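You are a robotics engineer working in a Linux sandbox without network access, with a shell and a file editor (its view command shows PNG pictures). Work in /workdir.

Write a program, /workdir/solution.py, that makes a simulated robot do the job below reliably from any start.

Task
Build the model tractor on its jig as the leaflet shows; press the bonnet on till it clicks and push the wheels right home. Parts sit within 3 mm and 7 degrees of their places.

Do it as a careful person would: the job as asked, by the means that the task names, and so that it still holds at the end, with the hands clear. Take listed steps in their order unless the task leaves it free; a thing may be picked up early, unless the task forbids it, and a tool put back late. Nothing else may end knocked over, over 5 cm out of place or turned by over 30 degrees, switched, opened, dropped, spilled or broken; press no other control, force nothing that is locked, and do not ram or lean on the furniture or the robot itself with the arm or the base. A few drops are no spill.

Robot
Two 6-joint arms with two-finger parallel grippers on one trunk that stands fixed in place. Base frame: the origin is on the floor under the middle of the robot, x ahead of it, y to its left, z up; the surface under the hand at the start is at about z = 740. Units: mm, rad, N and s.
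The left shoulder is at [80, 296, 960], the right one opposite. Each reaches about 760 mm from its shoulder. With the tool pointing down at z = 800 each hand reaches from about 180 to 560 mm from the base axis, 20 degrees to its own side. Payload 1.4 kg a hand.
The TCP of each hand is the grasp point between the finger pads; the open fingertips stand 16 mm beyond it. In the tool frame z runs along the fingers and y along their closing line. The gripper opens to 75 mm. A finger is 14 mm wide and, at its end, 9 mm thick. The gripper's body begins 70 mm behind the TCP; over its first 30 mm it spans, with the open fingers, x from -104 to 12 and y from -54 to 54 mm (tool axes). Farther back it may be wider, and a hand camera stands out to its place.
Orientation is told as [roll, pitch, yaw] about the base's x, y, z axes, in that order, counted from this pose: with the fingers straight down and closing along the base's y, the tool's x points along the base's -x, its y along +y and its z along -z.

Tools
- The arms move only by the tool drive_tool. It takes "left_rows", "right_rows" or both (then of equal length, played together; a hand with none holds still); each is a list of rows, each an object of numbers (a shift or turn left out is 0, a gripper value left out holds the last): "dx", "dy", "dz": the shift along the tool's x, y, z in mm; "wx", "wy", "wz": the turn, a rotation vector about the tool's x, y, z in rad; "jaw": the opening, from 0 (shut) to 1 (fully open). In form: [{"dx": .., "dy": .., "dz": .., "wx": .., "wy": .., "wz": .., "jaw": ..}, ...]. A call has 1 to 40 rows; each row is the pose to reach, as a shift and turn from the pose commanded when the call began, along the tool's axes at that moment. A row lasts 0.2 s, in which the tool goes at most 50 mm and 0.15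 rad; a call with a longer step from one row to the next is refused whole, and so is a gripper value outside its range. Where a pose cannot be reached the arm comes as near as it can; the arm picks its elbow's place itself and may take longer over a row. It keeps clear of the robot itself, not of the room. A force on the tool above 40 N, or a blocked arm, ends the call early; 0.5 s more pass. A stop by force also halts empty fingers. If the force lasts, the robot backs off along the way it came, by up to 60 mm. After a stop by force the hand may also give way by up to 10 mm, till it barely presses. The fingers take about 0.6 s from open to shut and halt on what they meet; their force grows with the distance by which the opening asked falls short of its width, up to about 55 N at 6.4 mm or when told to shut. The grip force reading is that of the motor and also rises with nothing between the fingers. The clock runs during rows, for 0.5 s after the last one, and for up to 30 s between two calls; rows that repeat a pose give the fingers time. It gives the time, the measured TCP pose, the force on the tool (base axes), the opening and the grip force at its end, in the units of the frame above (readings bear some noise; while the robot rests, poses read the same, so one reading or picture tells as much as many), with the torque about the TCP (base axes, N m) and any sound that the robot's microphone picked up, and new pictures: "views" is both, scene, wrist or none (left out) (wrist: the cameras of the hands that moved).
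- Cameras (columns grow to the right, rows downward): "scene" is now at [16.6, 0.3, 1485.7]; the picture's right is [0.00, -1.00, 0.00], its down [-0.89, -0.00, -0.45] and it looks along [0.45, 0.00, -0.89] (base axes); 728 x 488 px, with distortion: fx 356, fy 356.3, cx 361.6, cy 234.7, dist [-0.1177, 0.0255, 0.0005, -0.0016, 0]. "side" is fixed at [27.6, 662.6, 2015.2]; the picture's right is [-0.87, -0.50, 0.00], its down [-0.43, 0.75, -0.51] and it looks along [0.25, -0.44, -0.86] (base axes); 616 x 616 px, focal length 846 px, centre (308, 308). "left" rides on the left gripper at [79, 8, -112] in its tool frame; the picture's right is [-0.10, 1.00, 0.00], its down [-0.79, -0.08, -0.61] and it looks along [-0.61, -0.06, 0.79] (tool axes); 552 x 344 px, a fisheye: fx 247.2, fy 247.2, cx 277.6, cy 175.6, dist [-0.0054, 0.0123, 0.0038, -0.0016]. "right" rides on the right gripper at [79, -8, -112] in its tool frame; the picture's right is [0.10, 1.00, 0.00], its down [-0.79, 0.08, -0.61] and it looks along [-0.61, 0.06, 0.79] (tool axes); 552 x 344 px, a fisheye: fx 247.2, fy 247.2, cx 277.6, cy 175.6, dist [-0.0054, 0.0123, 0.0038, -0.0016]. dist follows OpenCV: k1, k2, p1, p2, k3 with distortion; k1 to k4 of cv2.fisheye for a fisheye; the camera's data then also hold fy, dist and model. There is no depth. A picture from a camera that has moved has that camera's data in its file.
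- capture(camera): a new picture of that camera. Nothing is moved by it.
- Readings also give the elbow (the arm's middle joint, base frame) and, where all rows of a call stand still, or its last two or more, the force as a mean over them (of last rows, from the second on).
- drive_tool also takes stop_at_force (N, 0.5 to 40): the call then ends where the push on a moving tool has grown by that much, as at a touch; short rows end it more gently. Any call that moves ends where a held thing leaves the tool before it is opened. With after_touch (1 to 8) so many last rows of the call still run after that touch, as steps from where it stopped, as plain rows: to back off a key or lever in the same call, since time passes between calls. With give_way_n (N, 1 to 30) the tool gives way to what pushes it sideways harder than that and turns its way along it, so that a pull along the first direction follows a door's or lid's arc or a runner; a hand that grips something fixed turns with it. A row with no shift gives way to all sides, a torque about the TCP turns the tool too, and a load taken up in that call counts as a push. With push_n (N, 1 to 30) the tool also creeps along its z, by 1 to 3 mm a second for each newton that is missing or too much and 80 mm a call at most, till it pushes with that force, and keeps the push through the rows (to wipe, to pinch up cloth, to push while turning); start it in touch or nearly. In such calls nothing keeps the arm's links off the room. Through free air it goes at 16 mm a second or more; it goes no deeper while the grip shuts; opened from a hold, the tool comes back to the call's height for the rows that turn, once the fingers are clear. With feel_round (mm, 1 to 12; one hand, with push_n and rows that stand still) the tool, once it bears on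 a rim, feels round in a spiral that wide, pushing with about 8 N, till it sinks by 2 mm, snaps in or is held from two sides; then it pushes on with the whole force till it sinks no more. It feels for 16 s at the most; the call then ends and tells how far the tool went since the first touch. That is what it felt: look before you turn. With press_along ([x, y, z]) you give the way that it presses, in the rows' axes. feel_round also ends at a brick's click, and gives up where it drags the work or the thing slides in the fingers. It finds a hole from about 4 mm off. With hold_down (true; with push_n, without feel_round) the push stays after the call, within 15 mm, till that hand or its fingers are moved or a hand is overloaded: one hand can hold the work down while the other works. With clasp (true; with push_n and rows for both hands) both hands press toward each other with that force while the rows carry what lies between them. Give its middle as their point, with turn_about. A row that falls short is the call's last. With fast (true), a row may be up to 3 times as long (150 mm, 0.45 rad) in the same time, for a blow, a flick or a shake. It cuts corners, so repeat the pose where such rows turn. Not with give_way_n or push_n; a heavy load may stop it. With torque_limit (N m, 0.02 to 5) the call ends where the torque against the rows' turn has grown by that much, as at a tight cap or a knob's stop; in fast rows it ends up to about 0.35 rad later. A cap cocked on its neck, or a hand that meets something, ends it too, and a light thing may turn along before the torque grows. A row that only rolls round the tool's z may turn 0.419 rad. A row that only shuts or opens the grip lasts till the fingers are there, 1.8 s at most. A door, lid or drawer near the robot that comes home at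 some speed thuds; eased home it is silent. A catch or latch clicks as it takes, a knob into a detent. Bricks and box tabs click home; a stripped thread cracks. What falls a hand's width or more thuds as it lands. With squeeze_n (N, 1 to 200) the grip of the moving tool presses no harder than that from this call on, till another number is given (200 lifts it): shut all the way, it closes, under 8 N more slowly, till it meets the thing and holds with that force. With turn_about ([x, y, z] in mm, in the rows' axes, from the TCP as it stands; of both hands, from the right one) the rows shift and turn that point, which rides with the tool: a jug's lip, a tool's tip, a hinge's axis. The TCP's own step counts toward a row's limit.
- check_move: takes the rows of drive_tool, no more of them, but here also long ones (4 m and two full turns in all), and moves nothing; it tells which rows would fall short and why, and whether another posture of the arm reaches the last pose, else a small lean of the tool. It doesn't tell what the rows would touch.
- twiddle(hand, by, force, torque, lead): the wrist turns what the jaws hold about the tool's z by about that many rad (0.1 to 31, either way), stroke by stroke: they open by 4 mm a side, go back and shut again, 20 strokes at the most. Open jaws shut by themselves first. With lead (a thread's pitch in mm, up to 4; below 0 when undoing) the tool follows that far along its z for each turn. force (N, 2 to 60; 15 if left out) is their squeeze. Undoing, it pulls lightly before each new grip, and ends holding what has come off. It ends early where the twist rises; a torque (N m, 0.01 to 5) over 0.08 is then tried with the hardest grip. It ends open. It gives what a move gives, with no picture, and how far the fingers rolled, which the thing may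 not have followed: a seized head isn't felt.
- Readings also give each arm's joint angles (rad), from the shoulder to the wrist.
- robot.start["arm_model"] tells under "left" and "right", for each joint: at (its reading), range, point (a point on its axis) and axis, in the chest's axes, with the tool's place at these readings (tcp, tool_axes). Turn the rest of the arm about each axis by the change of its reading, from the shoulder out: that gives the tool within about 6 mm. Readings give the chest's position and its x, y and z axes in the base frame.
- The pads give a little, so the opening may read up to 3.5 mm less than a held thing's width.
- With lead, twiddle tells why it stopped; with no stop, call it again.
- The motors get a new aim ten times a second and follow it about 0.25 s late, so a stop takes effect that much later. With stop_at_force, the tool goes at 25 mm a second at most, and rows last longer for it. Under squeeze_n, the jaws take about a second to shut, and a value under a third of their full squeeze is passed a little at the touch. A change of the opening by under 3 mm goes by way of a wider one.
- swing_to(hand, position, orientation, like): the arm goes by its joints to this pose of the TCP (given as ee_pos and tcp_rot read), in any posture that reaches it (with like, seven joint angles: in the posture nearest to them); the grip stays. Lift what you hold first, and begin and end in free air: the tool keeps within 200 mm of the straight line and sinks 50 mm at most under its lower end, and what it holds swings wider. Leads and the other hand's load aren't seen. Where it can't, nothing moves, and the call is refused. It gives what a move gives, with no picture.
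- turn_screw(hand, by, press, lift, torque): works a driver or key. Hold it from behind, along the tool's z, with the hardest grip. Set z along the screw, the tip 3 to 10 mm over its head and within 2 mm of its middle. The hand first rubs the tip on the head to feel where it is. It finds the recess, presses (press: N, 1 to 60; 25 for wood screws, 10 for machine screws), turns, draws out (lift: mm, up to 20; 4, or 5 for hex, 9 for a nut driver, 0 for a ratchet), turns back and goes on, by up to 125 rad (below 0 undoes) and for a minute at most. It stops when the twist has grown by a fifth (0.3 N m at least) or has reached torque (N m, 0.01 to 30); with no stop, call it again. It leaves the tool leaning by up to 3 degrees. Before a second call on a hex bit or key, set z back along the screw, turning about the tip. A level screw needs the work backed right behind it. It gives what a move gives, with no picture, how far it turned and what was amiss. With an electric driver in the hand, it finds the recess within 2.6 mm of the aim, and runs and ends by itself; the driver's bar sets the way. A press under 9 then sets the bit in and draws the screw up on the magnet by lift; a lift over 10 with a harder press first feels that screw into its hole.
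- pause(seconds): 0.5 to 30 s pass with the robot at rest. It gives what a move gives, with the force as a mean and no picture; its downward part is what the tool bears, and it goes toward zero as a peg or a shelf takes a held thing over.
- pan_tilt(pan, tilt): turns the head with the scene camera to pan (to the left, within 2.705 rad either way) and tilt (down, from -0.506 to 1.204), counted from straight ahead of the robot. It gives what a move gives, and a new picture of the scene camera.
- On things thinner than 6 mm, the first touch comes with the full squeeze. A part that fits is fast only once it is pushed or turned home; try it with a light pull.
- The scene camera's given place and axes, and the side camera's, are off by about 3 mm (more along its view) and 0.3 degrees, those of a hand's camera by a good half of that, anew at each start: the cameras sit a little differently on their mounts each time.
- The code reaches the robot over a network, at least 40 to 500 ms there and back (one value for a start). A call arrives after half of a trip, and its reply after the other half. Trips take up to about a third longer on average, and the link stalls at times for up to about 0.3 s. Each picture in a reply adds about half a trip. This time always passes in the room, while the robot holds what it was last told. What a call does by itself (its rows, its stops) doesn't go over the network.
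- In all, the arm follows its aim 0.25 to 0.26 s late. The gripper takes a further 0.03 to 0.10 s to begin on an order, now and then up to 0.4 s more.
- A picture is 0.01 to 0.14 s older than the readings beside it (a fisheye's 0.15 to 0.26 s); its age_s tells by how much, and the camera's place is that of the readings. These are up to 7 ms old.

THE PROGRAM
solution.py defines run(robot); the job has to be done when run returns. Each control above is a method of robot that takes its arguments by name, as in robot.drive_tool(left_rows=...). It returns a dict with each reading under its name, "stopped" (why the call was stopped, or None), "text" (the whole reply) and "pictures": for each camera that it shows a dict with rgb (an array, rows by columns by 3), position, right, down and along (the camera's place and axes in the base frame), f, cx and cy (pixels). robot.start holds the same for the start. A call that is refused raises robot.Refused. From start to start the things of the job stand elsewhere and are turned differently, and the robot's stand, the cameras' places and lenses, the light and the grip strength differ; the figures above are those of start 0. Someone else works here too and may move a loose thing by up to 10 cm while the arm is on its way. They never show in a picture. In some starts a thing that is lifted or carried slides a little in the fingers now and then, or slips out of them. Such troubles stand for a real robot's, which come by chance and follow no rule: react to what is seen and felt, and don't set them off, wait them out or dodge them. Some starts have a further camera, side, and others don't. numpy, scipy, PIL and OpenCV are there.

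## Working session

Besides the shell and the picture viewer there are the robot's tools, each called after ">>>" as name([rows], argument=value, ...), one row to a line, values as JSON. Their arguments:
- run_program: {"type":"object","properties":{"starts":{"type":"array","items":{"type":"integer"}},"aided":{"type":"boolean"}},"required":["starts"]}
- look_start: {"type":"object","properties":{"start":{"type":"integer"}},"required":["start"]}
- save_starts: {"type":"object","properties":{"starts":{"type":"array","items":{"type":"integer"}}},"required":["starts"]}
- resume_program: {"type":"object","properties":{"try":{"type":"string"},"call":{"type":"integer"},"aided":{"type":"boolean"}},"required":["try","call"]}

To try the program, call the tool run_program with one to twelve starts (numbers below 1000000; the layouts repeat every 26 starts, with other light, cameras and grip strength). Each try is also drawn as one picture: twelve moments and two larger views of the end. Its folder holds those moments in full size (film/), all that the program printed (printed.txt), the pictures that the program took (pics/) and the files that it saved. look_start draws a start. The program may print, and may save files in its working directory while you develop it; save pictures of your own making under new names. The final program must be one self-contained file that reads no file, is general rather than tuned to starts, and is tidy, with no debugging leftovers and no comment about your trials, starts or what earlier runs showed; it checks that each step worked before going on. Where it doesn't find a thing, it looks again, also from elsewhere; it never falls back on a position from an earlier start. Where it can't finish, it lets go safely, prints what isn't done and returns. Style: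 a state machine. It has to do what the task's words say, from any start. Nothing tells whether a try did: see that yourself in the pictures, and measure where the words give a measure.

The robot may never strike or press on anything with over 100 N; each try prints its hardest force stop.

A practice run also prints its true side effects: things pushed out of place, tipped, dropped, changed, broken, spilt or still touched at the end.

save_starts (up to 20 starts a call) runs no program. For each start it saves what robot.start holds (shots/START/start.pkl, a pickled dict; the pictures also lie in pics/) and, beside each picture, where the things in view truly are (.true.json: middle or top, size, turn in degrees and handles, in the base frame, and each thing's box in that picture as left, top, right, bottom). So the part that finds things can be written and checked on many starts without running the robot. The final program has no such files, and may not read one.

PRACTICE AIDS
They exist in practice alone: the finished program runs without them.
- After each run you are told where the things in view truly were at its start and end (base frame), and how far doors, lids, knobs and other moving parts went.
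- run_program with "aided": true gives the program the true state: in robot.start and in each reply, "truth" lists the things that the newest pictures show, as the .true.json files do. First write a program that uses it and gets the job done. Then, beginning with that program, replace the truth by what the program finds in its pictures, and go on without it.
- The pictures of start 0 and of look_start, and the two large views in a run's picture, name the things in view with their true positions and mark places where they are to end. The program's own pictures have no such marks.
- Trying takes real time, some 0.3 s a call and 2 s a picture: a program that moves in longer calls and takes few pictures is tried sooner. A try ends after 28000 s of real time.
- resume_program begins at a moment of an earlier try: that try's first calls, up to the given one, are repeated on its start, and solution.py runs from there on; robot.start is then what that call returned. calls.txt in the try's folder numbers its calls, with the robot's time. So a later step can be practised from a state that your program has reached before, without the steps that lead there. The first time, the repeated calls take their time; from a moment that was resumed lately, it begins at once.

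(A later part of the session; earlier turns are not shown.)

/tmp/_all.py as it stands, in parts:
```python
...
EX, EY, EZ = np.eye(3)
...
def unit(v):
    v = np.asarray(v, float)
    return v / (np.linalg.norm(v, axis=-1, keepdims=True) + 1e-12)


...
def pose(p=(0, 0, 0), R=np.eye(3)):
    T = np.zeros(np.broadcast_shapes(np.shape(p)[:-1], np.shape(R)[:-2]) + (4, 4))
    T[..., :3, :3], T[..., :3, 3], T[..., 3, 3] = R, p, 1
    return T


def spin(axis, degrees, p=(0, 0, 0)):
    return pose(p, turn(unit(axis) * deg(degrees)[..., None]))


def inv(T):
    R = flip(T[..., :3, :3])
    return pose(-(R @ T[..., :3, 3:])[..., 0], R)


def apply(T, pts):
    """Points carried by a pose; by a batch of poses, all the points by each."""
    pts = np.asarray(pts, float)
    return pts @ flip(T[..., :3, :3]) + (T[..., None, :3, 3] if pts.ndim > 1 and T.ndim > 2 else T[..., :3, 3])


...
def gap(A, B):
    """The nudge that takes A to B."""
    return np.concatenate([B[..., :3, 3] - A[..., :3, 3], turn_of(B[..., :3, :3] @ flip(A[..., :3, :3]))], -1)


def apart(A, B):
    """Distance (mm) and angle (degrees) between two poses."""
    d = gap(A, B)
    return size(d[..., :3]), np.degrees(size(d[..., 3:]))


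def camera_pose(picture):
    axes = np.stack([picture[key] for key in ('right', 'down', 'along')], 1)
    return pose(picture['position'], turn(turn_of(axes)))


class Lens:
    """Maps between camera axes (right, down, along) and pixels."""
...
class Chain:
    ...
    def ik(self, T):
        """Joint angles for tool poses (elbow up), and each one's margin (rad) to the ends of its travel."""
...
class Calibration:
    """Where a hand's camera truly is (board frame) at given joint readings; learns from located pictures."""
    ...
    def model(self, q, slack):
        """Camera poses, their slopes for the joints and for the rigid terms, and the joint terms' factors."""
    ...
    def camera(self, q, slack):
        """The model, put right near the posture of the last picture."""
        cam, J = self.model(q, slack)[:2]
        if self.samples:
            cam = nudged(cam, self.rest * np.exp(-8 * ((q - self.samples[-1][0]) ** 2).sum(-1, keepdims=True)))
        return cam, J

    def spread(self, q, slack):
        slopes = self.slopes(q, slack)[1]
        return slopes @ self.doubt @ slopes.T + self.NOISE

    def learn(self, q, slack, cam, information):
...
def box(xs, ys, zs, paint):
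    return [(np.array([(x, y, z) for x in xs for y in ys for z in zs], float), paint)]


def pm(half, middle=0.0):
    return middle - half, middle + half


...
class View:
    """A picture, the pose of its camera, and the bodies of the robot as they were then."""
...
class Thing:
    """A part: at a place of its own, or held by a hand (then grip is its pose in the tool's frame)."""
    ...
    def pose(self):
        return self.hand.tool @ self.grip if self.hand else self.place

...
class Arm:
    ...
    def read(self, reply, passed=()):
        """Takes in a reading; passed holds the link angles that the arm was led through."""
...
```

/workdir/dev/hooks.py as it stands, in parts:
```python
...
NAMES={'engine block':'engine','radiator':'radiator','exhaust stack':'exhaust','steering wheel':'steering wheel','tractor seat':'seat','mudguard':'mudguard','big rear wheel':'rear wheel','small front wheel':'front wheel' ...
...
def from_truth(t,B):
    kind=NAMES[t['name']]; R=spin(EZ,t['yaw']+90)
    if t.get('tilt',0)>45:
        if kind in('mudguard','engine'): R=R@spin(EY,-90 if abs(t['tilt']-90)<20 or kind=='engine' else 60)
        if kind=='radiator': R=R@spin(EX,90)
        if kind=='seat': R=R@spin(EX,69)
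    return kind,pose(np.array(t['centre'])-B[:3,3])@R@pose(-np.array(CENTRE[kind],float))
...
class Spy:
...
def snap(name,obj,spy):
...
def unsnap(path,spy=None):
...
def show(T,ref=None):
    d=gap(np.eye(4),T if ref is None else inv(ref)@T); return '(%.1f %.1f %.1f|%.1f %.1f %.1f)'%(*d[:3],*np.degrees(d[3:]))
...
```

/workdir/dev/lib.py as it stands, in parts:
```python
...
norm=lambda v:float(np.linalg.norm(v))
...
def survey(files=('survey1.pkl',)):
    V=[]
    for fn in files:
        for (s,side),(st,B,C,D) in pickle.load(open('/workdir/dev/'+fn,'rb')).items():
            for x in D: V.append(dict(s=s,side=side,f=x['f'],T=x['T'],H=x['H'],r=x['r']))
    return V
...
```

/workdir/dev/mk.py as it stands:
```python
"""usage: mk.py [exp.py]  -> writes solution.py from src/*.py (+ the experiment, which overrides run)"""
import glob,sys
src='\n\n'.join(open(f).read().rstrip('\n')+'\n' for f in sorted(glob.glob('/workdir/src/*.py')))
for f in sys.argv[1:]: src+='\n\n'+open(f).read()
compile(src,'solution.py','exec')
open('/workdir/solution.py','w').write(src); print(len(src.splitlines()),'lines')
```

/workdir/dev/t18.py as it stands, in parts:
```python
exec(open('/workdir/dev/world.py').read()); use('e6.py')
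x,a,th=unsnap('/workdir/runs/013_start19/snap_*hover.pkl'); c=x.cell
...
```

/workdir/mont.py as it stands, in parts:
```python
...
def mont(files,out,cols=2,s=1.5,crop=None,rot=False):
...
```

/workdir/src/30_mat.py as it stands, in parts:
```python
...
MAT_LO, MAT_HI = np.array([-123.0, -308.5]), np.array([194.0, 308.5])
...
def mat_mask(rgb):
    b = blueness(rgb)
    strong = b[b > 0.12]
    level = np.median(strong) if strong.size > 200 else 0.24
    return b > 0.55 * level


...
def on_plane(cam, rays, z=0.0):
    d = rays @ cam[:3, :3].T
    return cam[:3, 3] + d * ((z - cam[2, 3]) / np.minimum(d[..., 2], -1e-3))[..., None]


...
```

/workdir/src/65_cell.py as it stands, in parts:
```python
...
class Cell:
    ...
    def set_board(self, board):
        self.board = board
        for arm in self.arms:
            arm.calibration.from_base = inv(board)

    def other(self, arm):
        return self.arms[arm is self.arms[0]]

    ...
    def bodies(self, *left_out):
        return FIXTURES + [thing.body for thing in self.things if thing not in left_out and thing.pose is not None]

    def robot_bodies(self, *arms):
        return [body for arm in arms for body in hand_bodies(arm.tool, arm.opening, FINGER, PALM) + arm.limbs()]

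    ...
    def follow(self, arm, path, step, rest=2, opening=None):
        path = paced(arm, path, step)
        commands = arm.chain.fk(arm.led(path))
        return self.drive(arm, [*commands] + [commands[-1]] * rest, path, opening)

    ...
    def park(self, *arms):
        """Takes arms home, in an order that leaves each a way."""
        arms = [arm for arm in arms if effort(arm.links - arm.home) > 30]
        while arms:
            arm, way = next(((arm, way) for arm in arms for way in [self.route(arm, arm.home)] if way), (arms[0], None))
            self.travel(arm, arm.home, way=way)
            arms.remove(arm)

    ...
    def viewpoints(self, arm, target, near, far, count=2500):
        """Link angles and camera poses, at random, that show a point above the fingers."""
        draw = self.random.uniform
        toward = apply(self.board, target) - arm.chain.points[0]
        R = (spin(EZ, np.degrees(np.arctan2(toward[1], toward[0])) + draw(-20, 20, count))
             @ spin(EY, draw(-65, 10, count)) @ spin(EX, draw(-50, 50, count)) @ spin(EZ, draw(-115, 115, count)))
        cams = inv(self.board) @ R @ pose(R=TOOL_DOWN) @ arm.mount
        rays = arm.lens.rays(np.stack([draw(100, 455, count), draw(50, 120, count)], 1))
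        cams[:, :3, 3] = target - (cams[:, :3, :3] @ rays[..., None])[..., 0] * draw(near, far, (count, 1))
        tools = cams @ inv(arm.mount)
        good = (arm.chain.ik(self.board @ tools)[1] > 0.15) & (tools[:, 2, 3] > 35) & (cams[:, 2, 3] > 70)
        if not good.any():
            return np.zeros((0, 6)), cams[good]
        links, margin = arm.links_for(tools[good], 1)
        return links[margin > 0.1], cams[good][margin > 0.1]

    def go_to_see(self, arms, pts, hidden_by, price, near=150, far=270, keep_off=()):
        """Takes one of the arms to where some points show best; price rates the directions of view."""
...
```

View /workdir/v/a.png

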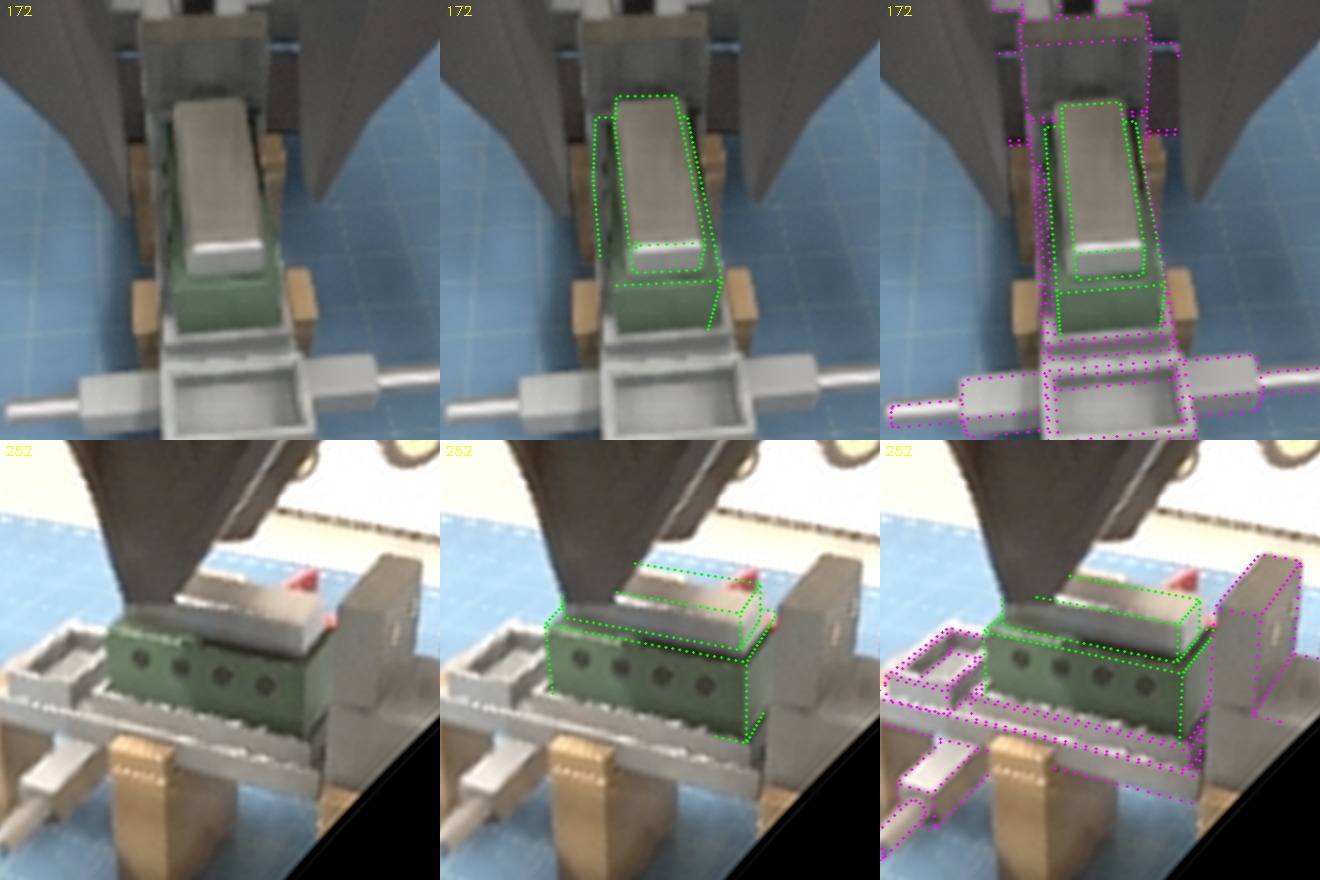

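```bash
cd /workdir; cat >> src/30_mat.py <<'E'


def find_board(picture, height):
    """The board's pose in the base frame from a picture that shows the whole mat, or None."""
    mask = cv2.morphologyEx(mat_mask(picture['rgb']).astype(np.uint8), cv2.MORPH_OPEN, np.ones((3, 3), np.uint8))
    outlines = cv2.findContours(mask, cv2.RETR_EXTERNAL, cv2.CHAIN_APPROX_NONE)[0]
    if not outlines:
        return None
    cam, rays = camera_pose(picture), Lens(picture).rays(max(outlines, key=cv2.contourArea)[:, 0])
    for _ in range(2):
        middle, sides, angle = cv2.minAreaRect(on_plane(cam, rays, height)[:, :2].astype(np.float32))
        scale = (MAT_HI - MAT_LO) / (np.sort(sides) + 1)
        if np.abs(scale - 1).max() > 0.04:
            return None
        board = spin(EZ, (angle + 90 * (sides[0] > sides[1]) + 90) % 180 - 90, (*middle, height))
        height = cam[2, 3] + (height - cam[2, 3]) * scale[1]
    return board @ pose((*-(MAT_LO + MAT_HI) / 2, 0))
E
python3 - <<'E'
s=open('/workdir/src/65_cell.py').read()
s=s.replace("good = (arm.chain.ik(self.board @ tools)[1] > 0.15) & (tools[:, 2, 3] > 35) & (cams[:, 2, 3] > 70)",
"""lowest = 35 if len(arm.calibration.samples) > 1 else 140
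        good = (arm.chain.ik(self.board @ tools)[1] > 0.15) & (tools[:, 2, 3] > lowest) & (cams[:, 2, 3] > 70)""")
open('/workdir/src/65_cell.py','w').write(s)
E
cat > dev/x.py <<'E'
def run(robot):
    robot=Spy(robot); c=Cell(robot); t0=time.process_time()
    for a in c.arms: c.follow(a,[a.home],35)
    p=robot.pan_tilt(pan=0,tilt=1.05)['pictures']['scene']
    ex=[t for t in robot.truth if t['name']=='exhaust stack'][0]['centre']; B=pose((ex[0]-55,ex[1]-160,750))
    b=find_board(p,750); print('board',show(b,B)); c.set_board(b); c.head_view=View(p,inv(b)@camera_pose(p),c.robot_bodies(*c.arms),0.05)
    c.truth=robot.truth; c.B=B
    for t in robot.truth:
        if t['name'] in NAMES and 'chassis' not in t['name']: c.things.append(Thing(*from_truth(t,B)))
    cube=box(pm(20),pm(20),(0,20),'')[0][0]; o=[]
    def look(a):
        g=a.calibration.camera(a.q,a.slack)[0]; v=c.look(a); o.append('%.1f'%apart(g,v.cam)[0] if v.trust==1 else 'X'); return v
    for a in c.arms:
        for i,p in enumerate([(-60,230,0),(100,230,0),(0,70,50),(0,-55,60)]):
            p=np.array(p)*[1,a.sign if i<2 else 1,1.]
            try: v=look(c.go_to_see([a],p+cube,[],lambda d:2*(d[:,2]+1)+c.random.random(len(d)),200,300))
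            except Setback as e: o.append('S')
        c.park(a); o.append('|')
    for t in sorted(c.things,key=lambda t:-t.pose[1,3]):
        if t.kind in('chassis','exhaust') or 'wheel' in t.kind and t.kind!='steering wheel': continue
        pts=apply(t.pose,t.shape.middle)+box(pm(15),pm(15),(0,10),'')[0][0]; a=c.arms[int(pts[0,1]+B[1,3]<-60)]; d0=EZ*0
        for k in range(2):
            try:
                c.park(c.other(a)); v=look(c.go_to_see([a],pts,c.bodies(t),lambda d:(2-k)*(d[:,2]+1)+3*np.maximum(d@d0-0.75,0)*4,170,260)); d0=unit(pts.mean(0)-v.eye); v.of=t
            except Setback as e: o.append('S')
    c.park(*c.arms); print(*o,'cpu %.0f'%(time.process_time()-t0)); snap('survey',c,robot)
E
python3 dev/mk.py dev/hooks.py dev/x.py
```

```text
1653 lines
```

>>> run_program(starts=[62,68,72,64,57,76,52,55,58,73], aided=true)

```text
start 62: the program ran to its end; ended at 187 s after 56 calls; force stops 0; side effects: none; picture: runs/020_start62/film.png
truly, at the start (base frame, mm): engine block middle [302.0, -41.0, 751.0], turned -71.0 degrees; radiator middle [315.0, 181.0, 760.0], turned -32.0 degrees; exhaust stack middle [525.0, 110.0, 776.0], turned -90.0 degrees; steering wheel middle [410.0, 327.0, 746.0], turned 25.0 degrees; tractor seat middle [494.0, 182.0, 769.0], turned -108.0 degrees; mudguard middle [568.0, -54.0, 759.0], turned -103.0 degrees; big rear wheel middle [390.0, -240.0, 791.0], turned -90.0 degrees; small front wheel middle [605.0, -185.0, 774.0], turned -90.0 degrees; mudguard middle [504.0, -200.0, 759.0], turned 166.0 degrees; big rear wheel middle [490.0, -300.0, 791.0], turned -90.0 degrees; small front wheel middle [605.0, -280.0, 774.0], turned -90.0 degrees; bonnet middle [410.0, 158.0, 766.0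], turned -55.0 degrees; tractor chassis middle [470.0, -50.0, 816.0], turned -90.0 degrees; tractor kit board middle [505.0, -50.0, 769.0], turned -90.0 degrees
truly, at the end (base frame, mm): engine block middle [302.0, -41.0, 751.0], turned -71.0 degrees; radiator middle [315.0, 181.0, 760.0], turned -32.0 degrees; exhaust stack middle [525.0, 110.0, 776.0], turned -90.0 degrees; steering wheel middle [410.0, 327.0, 746.0], turned 25.0 degrees; tractor seat middle [494.0, 182.0, 769.0], turned -108.0 degrees; mudguard middle [568.0, -54.0, 759.0], turned -103.0 degrees; big rear wheel middle [390.0, -240.0, 791.0], turned -90.0 degrees; small front wheel middle [605.0, -185.0, 774.0], turned -90.0 degrees; mudguard middle [504.0, -200.0, 759.0], turned 166.0 degrees; big rear wheel middle [490.0, -300.0, 791.0], turned -90.0 degrees; small front wheel middle [605.0, -280.0, 774.0], turned -90.0 degrees; bonnet middle [410.0, 158.0, 766.0], turned -55.0 degrees
board (0.1 1.5 -1.5|0.0 0.0 -0.2)
7.7 7.6 0.8 2.7 | 11.9 6.3 9.8 1.1 | 1.0 20.0 2.0 11.1 9.8 4.7 3.9 1.9 0.8 2.6 5.5 1.4 1.5 1.1 cpu 15

start 68: the program ran to its end; ended at 189 s after 54 calls; force stops 0; side effects: none; picture: runs/020_start68/film.png
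truly, at the start (base frame, mm): engine block middle [314.0, 93.0, 751.0], turned 93.0 degrees; radiator middle [401.0, 291.0, 770.0], turned 135.0 degrees; exhaust stack middle [525.0, 160.0, 776.0], turned -90.0 degrees; steering wheel middle [512.0, 298.0, 756.0], turned -128.0 degrees; tractor seat middle [432.0, 363.0, 759.0], turned 109.0 degrees; mudguard middle [500.0, -149.0, 759.0], turned 165.0 degrees; big rear wheel middle [390.0, -190.0, 791.0], turned -90.0 degrees; small front wheel middle [605.0, -135.0, 774.0], turned -90.0 degrees; mudguard middle [353.0, -8.0, 759.0], turned 0.0 degrees; big rear wheel middle [490.0, -250.0, 791.0], turned -90.0 degrees; small front wheel middle [605.0, -230.0, 774.0], turned -90.0 degrees; bonnet middle [455.0, 206.0, 766.0], turned -90.0 degrees; tractor chassis middle [470.0, 0.0, 816.0], turned -90.0 degrees; tractor kit board middle [505.0, 0.0, 769.0], turned -90.0 degrees
truly, at the end (base frame, mm): engine block middle [314.0, 93.0, 751.0], turned 93.0 degrees; radiator middle [401.0, 291.0, 770.0], turned 135.0 degrees; exhaust stack middle [525.0, 160.0, 776.0], turned -90.0 degrees; steering wheel middle [512.0, 298.0, 756.0], turned -128.0 degrees; tractor seat middle [432.0, 363.0, 759.0], turned 109.0 degrees; mudguard middle [500.0, -149.0, 759.0], turned 165.0 degrees; big rear wheel middle [390.0, -190.0, 791.0], turned -90.0 degrees; small front wheel middle [605.0, -135.0, 774.0], turned -90.0 degrees; mudguard middle [353.0, -8.0, 759.0], turned 0.0 degrees; big rear wheel middle [490.0, -250.0, 791.0], turned -90.0 degrees; small front wheel middle [605.0, -230.0, 774.0], turned -90.0 degrees; bonnet middle [455.0, 206.0, 766.0], turned -90.0 degrees
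board (2.8 -5.7 -7.3|0.0 0.0 -0.0)
9.0 2.9 2.5 1.9 | 8.9 2.1 4.1 1.6 | 2.9 9.9 15.8 10.4 4.0 6.6 2.5 X 11.7 4.2 8.6 4.5 0.9 0.3 cpu 17

start 72: the program ran to its end; ended at 198 s after 63 calls; force stops 0; side effects: none; picture: runs/020_start72/film.png
truly, at the start (base frame, mm): engine block middle [209.0, 17.0, 751.0], turned -77.0 degrees; radiator middle [455.0, 476.0, 760.0], turned 40.0 degrees; exhaust stack middle [425.0, 260.0, 776.0], turned -90.0 degrees; steering wheel middle [513.0, 439.0, 746.0], turned -112.0 degrees; tractor seat middle [263.0, 301.0, 769.0], turned 98.0 degrees; mudguard middle [571.0, -68.0, 758.0], turned 95.0 degrees; big rear wheel middle [290.0, -90.0, 791.0], turned -90.0 degrees; small front wheel middle [505.0, -35.0, 774.0], turned -90.0 degrees; mudguard middle [449.0, -54.0, 759.0], turned -20.0 degrees; big rear wheel middle [390.0, -150.0, 791.0], turned -90.0 degrees; small front wheel middle [505.0, -130.0, 774.0], turned -90.0 degrees; bonnet middle [347.0, 367.0, 766.0], turned -81.0 degrees; tractor chassis middle [370.0, 100.0, 816.0], turned -90.0 degrees; tractor kit board middle [405.0, 100.0, 769.0], turned -90.0 degrees; tractor leaflet middle [695.0, 100.0, 873.0], turned -90.0 degrees
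truly, at the end (base frame, mm): engine block middle [209.0, 17.0, 751.0], turned -77.0 degrees; radiator middle [455.0, 476.0, 760.0], turned 40.0 degrees; exhaust stack middle [425.0, 260.0, 776.0], turned -90.0 degrees; steering wheel middle [513.0, 439.0, 746.0], turned -112.0 degrees; tractor seat middle [263.0, 301.0, 769.0], turned 98.0 degrees; mudguard middle [571.0, -68.0, 758.0], turned 95.0 degrees; big rear wheel middle [290.0, -90.0, 791.0], turned -90.0 degrees; small front wheel middle [505.0, -35.0, 774.0], turned -90.0 degrees; mudguard middle [449.0, -54.0, 759.0], turned -20.0 degrees; big rear wheel middle [390.0, -150.0, 791.0], turned -90.0 degrees; small front wheel middle [505.0, -130.0, 774.0], turned -90.0 degrees; bonnet middle [347.0, 367.0, 766.0], turned -81.0 degrees
board (-5.0 -0.8 -4.9|0.0 0.0 0.1)
7.7 3.8 2.7 2.2 | 8.6 7.8 3.0 3.0 | 4.2 3.0 2.7 1.9 0.6 0.5 0.9 4.0 1.7 2.8 1.3 1.5 1.9 1.3 cpu 16

start 64: the program ran to its end; ended at 180 s after 54 calls; force stops 0; side effects: none; picture: runs/020_start64/film.png
truly, at the start (base frame, mm): engine block middle [496.0, 246.0, 765.0], turned 114.0 degrees; radiator middle [392.0, 350.0, 752.0], turned 17.0 degrees; exhaust stack middle [475.0, 160.0, 776.0], turned -90.0 degrees; steering wheel middle [452.0, 379.0, 746.0], turned 19.0 degrees; tractor seat middle [609.0, 233.0, 769.0], turned 81.0 degrees; mudguard middle [311.0, 249.0, 759.0], turned 92.0 degrees; big rear wheel middle [340.0, -190.0, 791.0], turned -90.0 degrees; small front wheel middle [555.0, -135.0, 774.0], turned -90.0 degrees; mudguard middle [497.0, -135.0, 759.0], turned -167.0 degrees; big rear wheel middle [440.0, -250.0, 791.0], turned -90.0 degrees; small front wheel middle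 [555.0, -230.0, 774.0], turned -90.0 degrees; bonnet middle [414.0, 229.0, 766.0], turned 34.0 degrees; tractor chassis middle [420.0, 0.0, 816.0], turned -90.0 degrees; tractor kit board middle [455.0, 0.0, 769.0], turned -90.0 degrees
truly, at the end (base frame, mm): engine block middle [496.0, 246.0, 765.0], turned 114.0 degrees; radiator middle [392.0, 350.0, 752.0], turned 17.0 degrees; exhaust stack middle [475.0, 160.0, 776.0], turned -90.0 degrees; steering wheel middle [452.0, 379.0, 746.0], turned 19.0 degrees; tractor seat middle [609.0, 233.0, 769.0], turned 81.0 degrees; mudguard middle [311.0, 249.0, 759.0], turned 92.0 degrees; big rear wheel middle [340.0, -190.0, 791.0], turned -90.0 degrees; small front wheel middle [555.0, -135.0, 774.0], turned -90.0 degrees; mudguard middle [497.0, -135.0, 759.0], turned -167.0 degrees; big rear wheel middle [440.0, -250.0, 791.0], turned -90.0 degrees; small front wheel middle [555.0, -230.0, 774.0], turned -90.0 degrees; bonnet middle [414.0, 229.0, 766.0], turned 34.0 degrees
board (1.0 -1.3 -5.0|0.0 0.0 -0.2)
7.4 3.4 2.1 1.7 | 5.6 1.8 5.2 1.3 | 1.8 2.3 1.6 0.7 1.2 0.7 2.0 0.6 2.6 1.9 1.0 0.8 4.9 2.6 cpu 16

start 57: the program ran to its end; ended at 181 s after 56 calls; force stops 0; side effects: none; picture: runs/020_start57/film.png
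truly, at the start (base frame, mm): engine block middle [418.0, 339.0, 755.0], turned 23.0 degrees; radiator middle [541.0, 284.0, 770.0], turned -174.0 degrees; exhaust stack middle [475.0, 160.0, 776.0], turned -90.0 degrees; steering wheel middle [528.0, 230.0, 756.0], turned -47.0 degrees; tractor seat middle [294.0, 347.0, 753.0], turned 118.0 degrees; mudguard middle [615.0, -201.0, 760.0], turned 43.0 degrees; big rear wheel middle [340.0, -190.0, 791.0], turned -90.0 degrees; small front wheel middle [555.0, -135.0, 774.0], turned -90.0 degrees; mudguard middle [331.0, 41.0, 759.0], turned 98.0 degrees; big rear wheel middle [440.0, -250.0, 791.0], turned -90.0 degrees; small front wheel middle [555.0, -230.0, 774.0], turned -90.0 degrees; bonnet middle [405.0, 206.0, 766.0], turned -90.0 degrees; tractor chassis middle [420.0, 0.0, 816.0], turned -90.0 degrees; tractor kit board middle [455.0, 0.0, 769.0], turned -90.0 degrees
truly, at the end (base frame, mm): engine block middle [418.0, 339.0, 755.0], turned 23.0 degrees; radiator middle [541.0, 284.0, 770.0], turned -174.0 degrees; exhaust stack middle [475.0, 160.0, 776.0], turned -90.0 degrees; steering wheel middle [528.0, 230.0, 756.0], turned -47.0 degrees; tractor seat middle [294.0, 347.0, 753.0], turned 118.0 degrees; mudguard middle [615.0, -201.0, 760.0], turned 43.0 degrees; big rear wheel middle [340.0, -190.0, 791.0], turned -90.0 degrees; small front wheel middle [555.0, -135.0, 774.0], turned -90.0 degrees; mudguard middle [331.0, 41.0, 759.0], turned 98.0 degrees; big rear wheel middle [440.0, -250.0, 791.0], turned -90.0 degrees; small front wheel middle [555.0, -230.0, 774.0], turned -90.0 degrees; bonnet middle [405.0, 206.0, 766.0], turned -90.0 degrees
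board (-0.2 -1.2 -5.3|0.0 0.0 0.2)
16.3 10.8 4.6 2.9 | 14.3 16.9 4.9 1.6 | 1.8 1.8 1.3 3.2 2.4 2.2 1.8 1.7 1.1 2.1 1.8 1.3 6.6 4.0 cpu 15

start 76: the program ran to its end; ended at 163 s after 52 calls; force stops 0; side effects: none; picture: runs/020_start76/film.png
truly, at the start (base frame, mm): engine block middle [316.0, 138.0, 755.0], turned 88.0 degrees; radiator middle [350.0, 53.0, 770.0], turned 147.0 degrees; exhaust stack middle [525.0, 110.0, 776.0], turned -90.0 degrees; steering wheel middle [575.0, 257.0, 756.0], turned -10.0 degrees; tractor seat middle [320.0, 242.0, 753.0], turned 177.0 degrees; mudguard middle [566.0, -82.0, 759.0], turned -123.0 degrees; big rear wheel middle [390.0, -240.0, 791.0], turned -90.0 degrees; small front wheel middle [605.0, -185.0, 774.0], turned -90.0 degrees; mudguard middle [330.0, -123.0, 756.0], turned -22.0 degrees; big rear wheel middle [490.0, -300.0, 791.0], turned -90.0 degrees; small front wheel middle [605.0, -280.0, 774.0], turned -90.0 degrees; bonnet middle [455.0, 156.0, 766.0], turned -90.0 degrees
truly, at the end (base frame, mm): engine block middle [316.0, 138.0, 755.0], turned 88.0 degrees; radiator middle [350.0, 53.0, 770.0], turned 147.0 degrees; exhaust stack middle [525.0, 110.0, 776.0], turned -90.0 degrees; steering wheel middle [575.0, 257.0, 756.0], turned -10.0 degrees; tractor seat middle [320.0, 242.0, 753.0], turned 177.0 degrees; mudguard middle [566.0, -82.0, 759.0], turned -123.0 degrees; big rear wheel middle [390.0, -240.0, 791.0], turned -90.0 degrees; small front wheel middle [605.0, -185.0, 774.0], turned -90.0 degrees; mudguard middle [330.0, -123.0, 756.0], turned -22.0 degrees; big rear wheel middle [490.0, -300.0, 791.0], turned -90.0 degrees; small front wheel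 middle [605.0, -280.0, 774.0], turned -90.0 degrees; bonnet middle [495.0, 205.0, 766.0], turned -91.0 degrees
board (-2.0 -2.5 -4.0|0.0 0.0 -0.0)
11.6 2.6 1.7 3.0 | 8.4 3.6 2.0 6.7 | 4.0 0.9 2.9 1.6 0.9 0.9 0.7 1.5 0.7 1.0 0.8 2.5 1.8 2.3 cpu 16

start 52: the program ran to its end; ended at 150 s after 52 calls; force stops 0; side effects: none; picture: runs/020_start52/film.png
truly, at the start (base frame, mm): engine block middle [315.0, 376.0, 761.0], turned 39.0 degrees; radiator middle [581.0, 125.0, 770.0], turned 112.0 degrees; exhaust stack middle [475.0, 210.0, 776.0], turned -90.0 degrees; steering wheel middle [506.0, 369.0, 747.0], turned -12.0 degrees; tractor seat middle [282.0, 250.0, 759.0], turned 35.0 degrees; mudguard middle [570.0, 284.0, 759.0], turned -148.0 degrees; big rear wheel middle [340.0, -140.0, 791.0], turned -90.0 degrees; small front wheel middle [555.0, -85.0, 774.0], turned -90.0 degrees; mudguard middle [570.0, 193.0, 759.0], turned -140.0 degrees; big rear wheel middle [440.0, -200.0, 791.0], turned -90.0 degrees; small front wheel middle [555.0, -180.0, 774.0], turned -90.0 degrees; bonnet middle [384.0, 347.0, 766.0], turned 93.0 degrees; tractor chassis middle [420.0, 50.0, 816.0], turned -90.0 degrees; tractor kit board middle [455.0, 50.0, 769.0], turned -90.0 degrees
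truly, at the end (base frame, mm): engine block middle [315.0, 376.0, 761.0], turned 39.0 degrees; radiator middle [581.0, 125.0, 770.0], turned 112.0 degrees; exhaust stack middle [475.0, 210.0, 776.0], turned -90.0 degrees; steering wheel middle [506.0, 369.0, 747.0], turned -12.0 degrees; tractor seat middle [282.0, 250.0, 759.0], turned 35.0 degrees; mudguard middle [570.0, 284.0, 759.0], turned -148.0 degrees; big rear wheel middle [340.0, -140.0, 791.0], turned -90.0 degrees; small front wheel middle [555.0, -85.0, 774.0], turned -90.0 degrees; mudguard middle [570.0, 193.0, 759.0], turned -140.0 degrees; big rear wheel middle [440.0, -200.0, 791.0], turned -90.0 degrees; small front wheel middle [555.0, -180.0, 774.0], turned -90.0 degrees; bonnet middle [384.0, 347.0, 766.0], turned 93.0 degrees
board (4.3 -1.9 -8.8|0.0 0.0 -0.3)
10.5 3.8 3.4 1.3 | 7.7 0.9 5.0 0.7 | 0.6 1.1 18.5 7.8 2.9 2.8 6.2 9.2 4.1 1.9 2.8 1.4 2.9 1.8 cpu 16

start 55: the program ran to its end; ended at 164 s after 53 calls; force stops 0; side effects: none; picture: runs/020_start55/film.png
truly, at the start (base frame, mm): engine block middle [444.0, 208.0, 765.0], turned -52.0 degrees; radiator middle [499.0, 31.0, 770.0], turned -165.0 degrees; exhaust stack middle [425.0, 110.0, 776.0], turned -90.0 degrees; steering wheel middle [330.0, 334.0, 746.0], turned 123.0 degrees; tractor seat middle [288.0, 248.0, 769.0], turned 74.0 degrees; mudguard middle [569.0, 159.0, 758.0], turned 90.0 degrees; big rear wheel middle [290.0, -240.0, 791.0], turned -90.0 degrees; small front wheel middle [505.0, -185.0, 774.0], turned -90.0 degrees; mudguard middle [541.0, -367.0, 757.0], turned 3.0 degrees; big rear wheel middle [390.0, -300.0, 791.0], turned -90.0 degrees; small front wheel middle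 [505.0, -280.0, 774.0], turned -90.0 degrees; bonnet middle [360.0, 174.0, 766.0], turned -109.0 degrees
truly, at the end (base frame, mm): engine block middle [444.0, 208.0, 765.0], turned -52.0 degrees; radiator middle [499.0, 31.0, 770.0], turned -165.0 degrees; exhaust stack middle [425.0, 110.0, 776.0], turned -90.0 degrees; steering wheel middle [330.0, 334.0, 746.0], turned 123.0 degrees; tractor seat middle [288.0, 248.0, 769.0], turned 74.0 degrees; mudguard middle [569.0, 159.0, 758.0], turned 90.0 degrees; big rear wheel middle [290.0, -240.0, 791.0], turned -90.0 degrees; small front wheel middle [505.0, -185.0, 774.0], turned -90.0 degrees; mudguard middle [541.0, -367.0, 757.0], turned 3.0 degrees; big rear wheel middle [390.0, -300.0, 791.0], turned -90.0 degrees; small front wheel middle [505.0, -280.0, 774.0], turned -90.0 degrees; bonnet middle [360.0, 174.0, 766.0], turned -109.0 degrees
board (5.0 -2.5 -6.7|0.0 0.0 0.1)
12.5 2.6 2.7 1.9 | 10.3 1.0 5.5 2.3 | 1.8 2.4 0.9 0.9 2.4 1.5 0.3 2.2 2.2 1.1 2.8 0.8 2.2 1.5 cpu 15

start 58: the program ran to its end; ended at 198 s after 68 calls; force stops 0; side effects: none; picture: runs/020_start58/film.png
truly, at the start (base frame, mm): engine block middle [544.0, 321.0, 765.0], turned 164.0 degrees; radiator middle [328.0, 121.0, 760.0], turned 39.0 degrees; exhaust stack middle [525.0, 260.0, 776.0], turned -90.0 degrees; steering wheel middle [549.0, 394.0, 756.0], turned -180.0 degrees; tractor seat middle [731.0, 346.0, 759.0], turned 9.0 degrees; mudguard middle [595.0, 167.0, 759.0], turned 6.0 degrees; big rear wheel middle [390.0, -90.0, 791.0], turned -90.0 degrees; small front wheel middle [605.0, -35.0, 774.0], turned -90.0 degrees; mudguard middle [376.0, 66.0, 759.0], turned -90.0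 degrees; big rear wheel middle [490.0, -150.0, 791.0], turned -90.0 degrees; small front wheel middle [605.0, -130.0, 774.0], turned -90.0 degrees; bonnet middle [424.0, 273.0, 766.0], turned 28.0 degrees; tractor chassis middle [470.0, 100.0, 816.0], turned -90.0 degrees; tractor kit board middle [505.0, 100.0, 769.0], turned -90.0 degrees
truly, at the end (base frame, mm): engine block middle [544.0, 321.0, 765.0], turned 164.0 degrees; radiator middle [328.0, 121.0, 760.0], turned 39.0 degrees; exhaust stack middle [525.0, 260.0, 776.0], turned -90.0 degrees; steering wheel middle [549.0, 394.0, 756.0], turned -180.0 degrees; tractor seat middle [731.0, 346.0, 759.0], turned 9.0 degrees; mudguard middle [595.0, 167.0, 759.0], turned 6.0 degrees; big rear wheel middle [390.0, -90.0, 791.0], turned -90.0 degrees; small front wheel middle [605.0, -35.0, 774.0], turned -90.0 degrees; mudguard middle [376.0, 66.0, 759.0], turned -90.0 degrees; big rear wheel middle [490.0, -150.0, 791.0], turned -90.0 degrees; small front wheel middle [605.0, -130.0, 774.0], turned -90.0 degrees; bonnet middle [424.0, 273.0, 766.0], turned 28.0 degrees
board (2.2 -2.1 -12.0|0.0 0.0 -0.1)
16.9 5.3 3.5 2.9 | 12.2 3.0 9.3 4.4 | 2.1 1.6 2.0 3.8 2.4 1.9 0.6 1.2 2.2 1.5 1.0 1.0 1.0 0.9 cpu 15

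start 73: the program ran to its end; ended at 159 s after 52 calls; force stops 0; side effects: none; picture: runs/020_start73/film.png
truly, at the start (base frame, mm): engine block middle [462.0, 203.0, 765.0], turned -102.0 degrees; radiator middle [561.0, 271.0, 770.0], turned -141.0 degrees; exhaust stack middle [425.0, 160.0, 776.0], turned -90.0 degrees; steering wheel middle [392.0, 285.0, 756.0], turned -90.0 degrees; tractor seat middle [552.0, 89.0, 769.0], turned -74.0 degrees; mudguard middle [238.0, 296.0, 757.0], turned -91.0 degrees; big rear wheel middle [290.0, -190.0, 791.0], turned -90.0 degrees; small front wheel middle [505.0, -135.0, 774.0], turned -90.0 degrees; mudguard middle [490.0, 25.0, 759.0], turned -43.0 degrees; big rear wheel middle [390.0, -250.0, 791.0], turned -90.0 degrees; small front wheel middle [505.0, -230.0, 774.0], turned -90.0 degrees; bonnet middle [340.0, 178.0, 766.0], turned 17.0 degrees; tractor chassis middle [370.0, 0.0, 816.0], turned -90.0 degrees; tractor kit board middle [405.0, 0.0, 769.0], turned -90.0 degrees
truly, at the end (base frame, mm): engine block middle [462.0, 203.0, 765.0], turned -102.0 degrees; radiator middle [561.0, 271.0, 770.0], turned -141.0 degrees; exhaust stack middle [425.0, 160.0, 776.0], turned -90.0 degrees; steering wheel middle [392.0, 285.0, 756.0], turned -90.0 degrees; tractor seat middle [552.0, 89.0, 769.0], turned -74.0 degrees; mudguard middle [238.0, 296.0, 757.0], turned -91.0 degrees; big rear wheel middle [290.0, -190.0, 791.0], turned -90.0 degrees; small front wheel middle [505.0, -135.0, 774.0], turned -90.0 degrees; mudguard middle [490.0, 25.0, 759.0], turned -43.0 degrees; big rear wheel middle [390.0, -250.0, 791.0], turned -90.0 degrees; small front wheel middle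 [505.0, -230.0, 774.0], turned -90.0 degrees; bonnet middle [340.0, 178.0, 766.0], turned 17.0 degrees
board (6.8 6.3 -8.7|0.0 0.0 -0.5)
18.2 5.3 5.6 2.3 | 15.6 3.9 8.1 1.6 | 3.5 1.8 1.3 1.8 1.3 1.8 1.1 1.3 0.5 0.9 1.2 1.7 1.3 0.7 cpu 14
```

```bash
cd /workdir; cat >> dev/world.py <<'E'
def surveys(run='020'):
    return {int(f.split('start')[1].split('/')[0]):unsnap(f) for f in sorted(glob.glob(f'/workdir/runs/{run}_start*/snap*survey.pkl'))}
E
cat > dev/t.py <<'E'
exec(open('/workdir/dev/world.py').read())
S=surveys(); ims=[]
for s in (62,68,52,57):
    c=S[s]
    for a in c.arms:
        cal=a.calibration; vs=[v for v in c.views if v.arm is a and v.trust==1]
        print(s,a.side)
        for i,(v,sm) in enumerate(zip(vs,cal.samples)):
            k=Calibration(a.chain,a.mount,c.board)
            for j,o in enumerate(cal.samples):
                if j!=i: k.learn(*o[:3],np.linalg.inv(np.linalg.inv(o[3])-k.NOISE))
            d=gap(k.model(sm[0],sm[1])[0],sm[2]); sd=np.sqrt(np.diag(k.spread(sm[0],sm[1]))); own=np.sqrt(np.abs(np.diag(np.linalg.inv(sm[3])-k.NOISE)))
            if norm(d[:3])>4: print('  ',i,d[:3],np.degrees(d[3:]),'sd',sd[:3],'own',own[:3]); im=v.rgb[:,:,::-1].copy(); cv2.putText(im,f'{s} {a.side} {i} {norm(d[:3]):.0f}',(5,15),0,0.5,(0,255,255)); ims.append(im)
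mont(ims[:12],'v/a.png',4,0.7)
E
python3 dev/t.py
```

```text
62 left
   5 [  1.  -20.2  -0.2] [-0.1  0.  -0. ] sd [0.7 0.6 0.7] own [1.3 1.5 1.5]
62 right
68 left
   1 [ 5.2 -0.9 -1.4] [ 0.5 -0.2  0.3] sd [0.7 0.6 0.7] own [1.  0.9 0.5]
   4 [ 0.7 -3.6  2.7] [ 0.6  0.4 -0.5] sd [0.7 0.8 0.6] own [0.7 0.7 1.1]
   5 [ 3.2  7.5 -8.6] [-2.1  1.7 -0.8] sd [0.7 0.6 0.7] own [1.2 0.8 1. ]
   6 [ 2.4 -5.7  2.8] [-0.  -0.8  0.3] sd [0.7 0.7 0.6] own [0.5 0.5 0.3]
   7 [-5.2 -4.5 -2.1] [ 0.3 -0.3  0.1] sd [0.6 0.6 0.6] own [0.2 0.2 0.3]
   8 [-6.4 -2.7 -1.2] [0.  0.4 0.1] sd [0.6 0.7 0.5] own [0.3 0.3 0.5]
   9 [3.9 4.3 0.8] [ 0.1 -0.2  0.3] sd [0.7 0.6 0.6] own [0.5 0.9 0.5]
   11 [-11.    7.7   0. ] [ 0.9  1.2 -0. ] sd [1.2 0.6 1. ] own [0.3 0.4 0.3]
   12 [ 3.3 -1.8 -1.5] [-0.1  0.3 -0.1] sd [0.6 0.6 0.6] own [0.2 0.3 0.3]
   13 [ 9.6 -3.7 -0.1] [0.2 0.  0.2] sd [0.8 0.9 0.6] own [0.9 0.4 0.2]
   14 [ 0.3 -1.9 -4.1] [-0.1  0.1 -0.4] sd [0.7 0.7 0.5] own [0.2 0.3 0.5]
68 right
52 left
   6 [18.7  0.4  0.3] [-0.1 -0.1  0.1] sd [0.7 0.5 0.7] own [0.3 0.3 0.3]
52 right
57 left
57 right
   4 [ 5.  -2.9 -0.4] [-0.  -0.2  0.8] sd [4.2 2.2 2.2] own [0.2 0.2 0.2]
```

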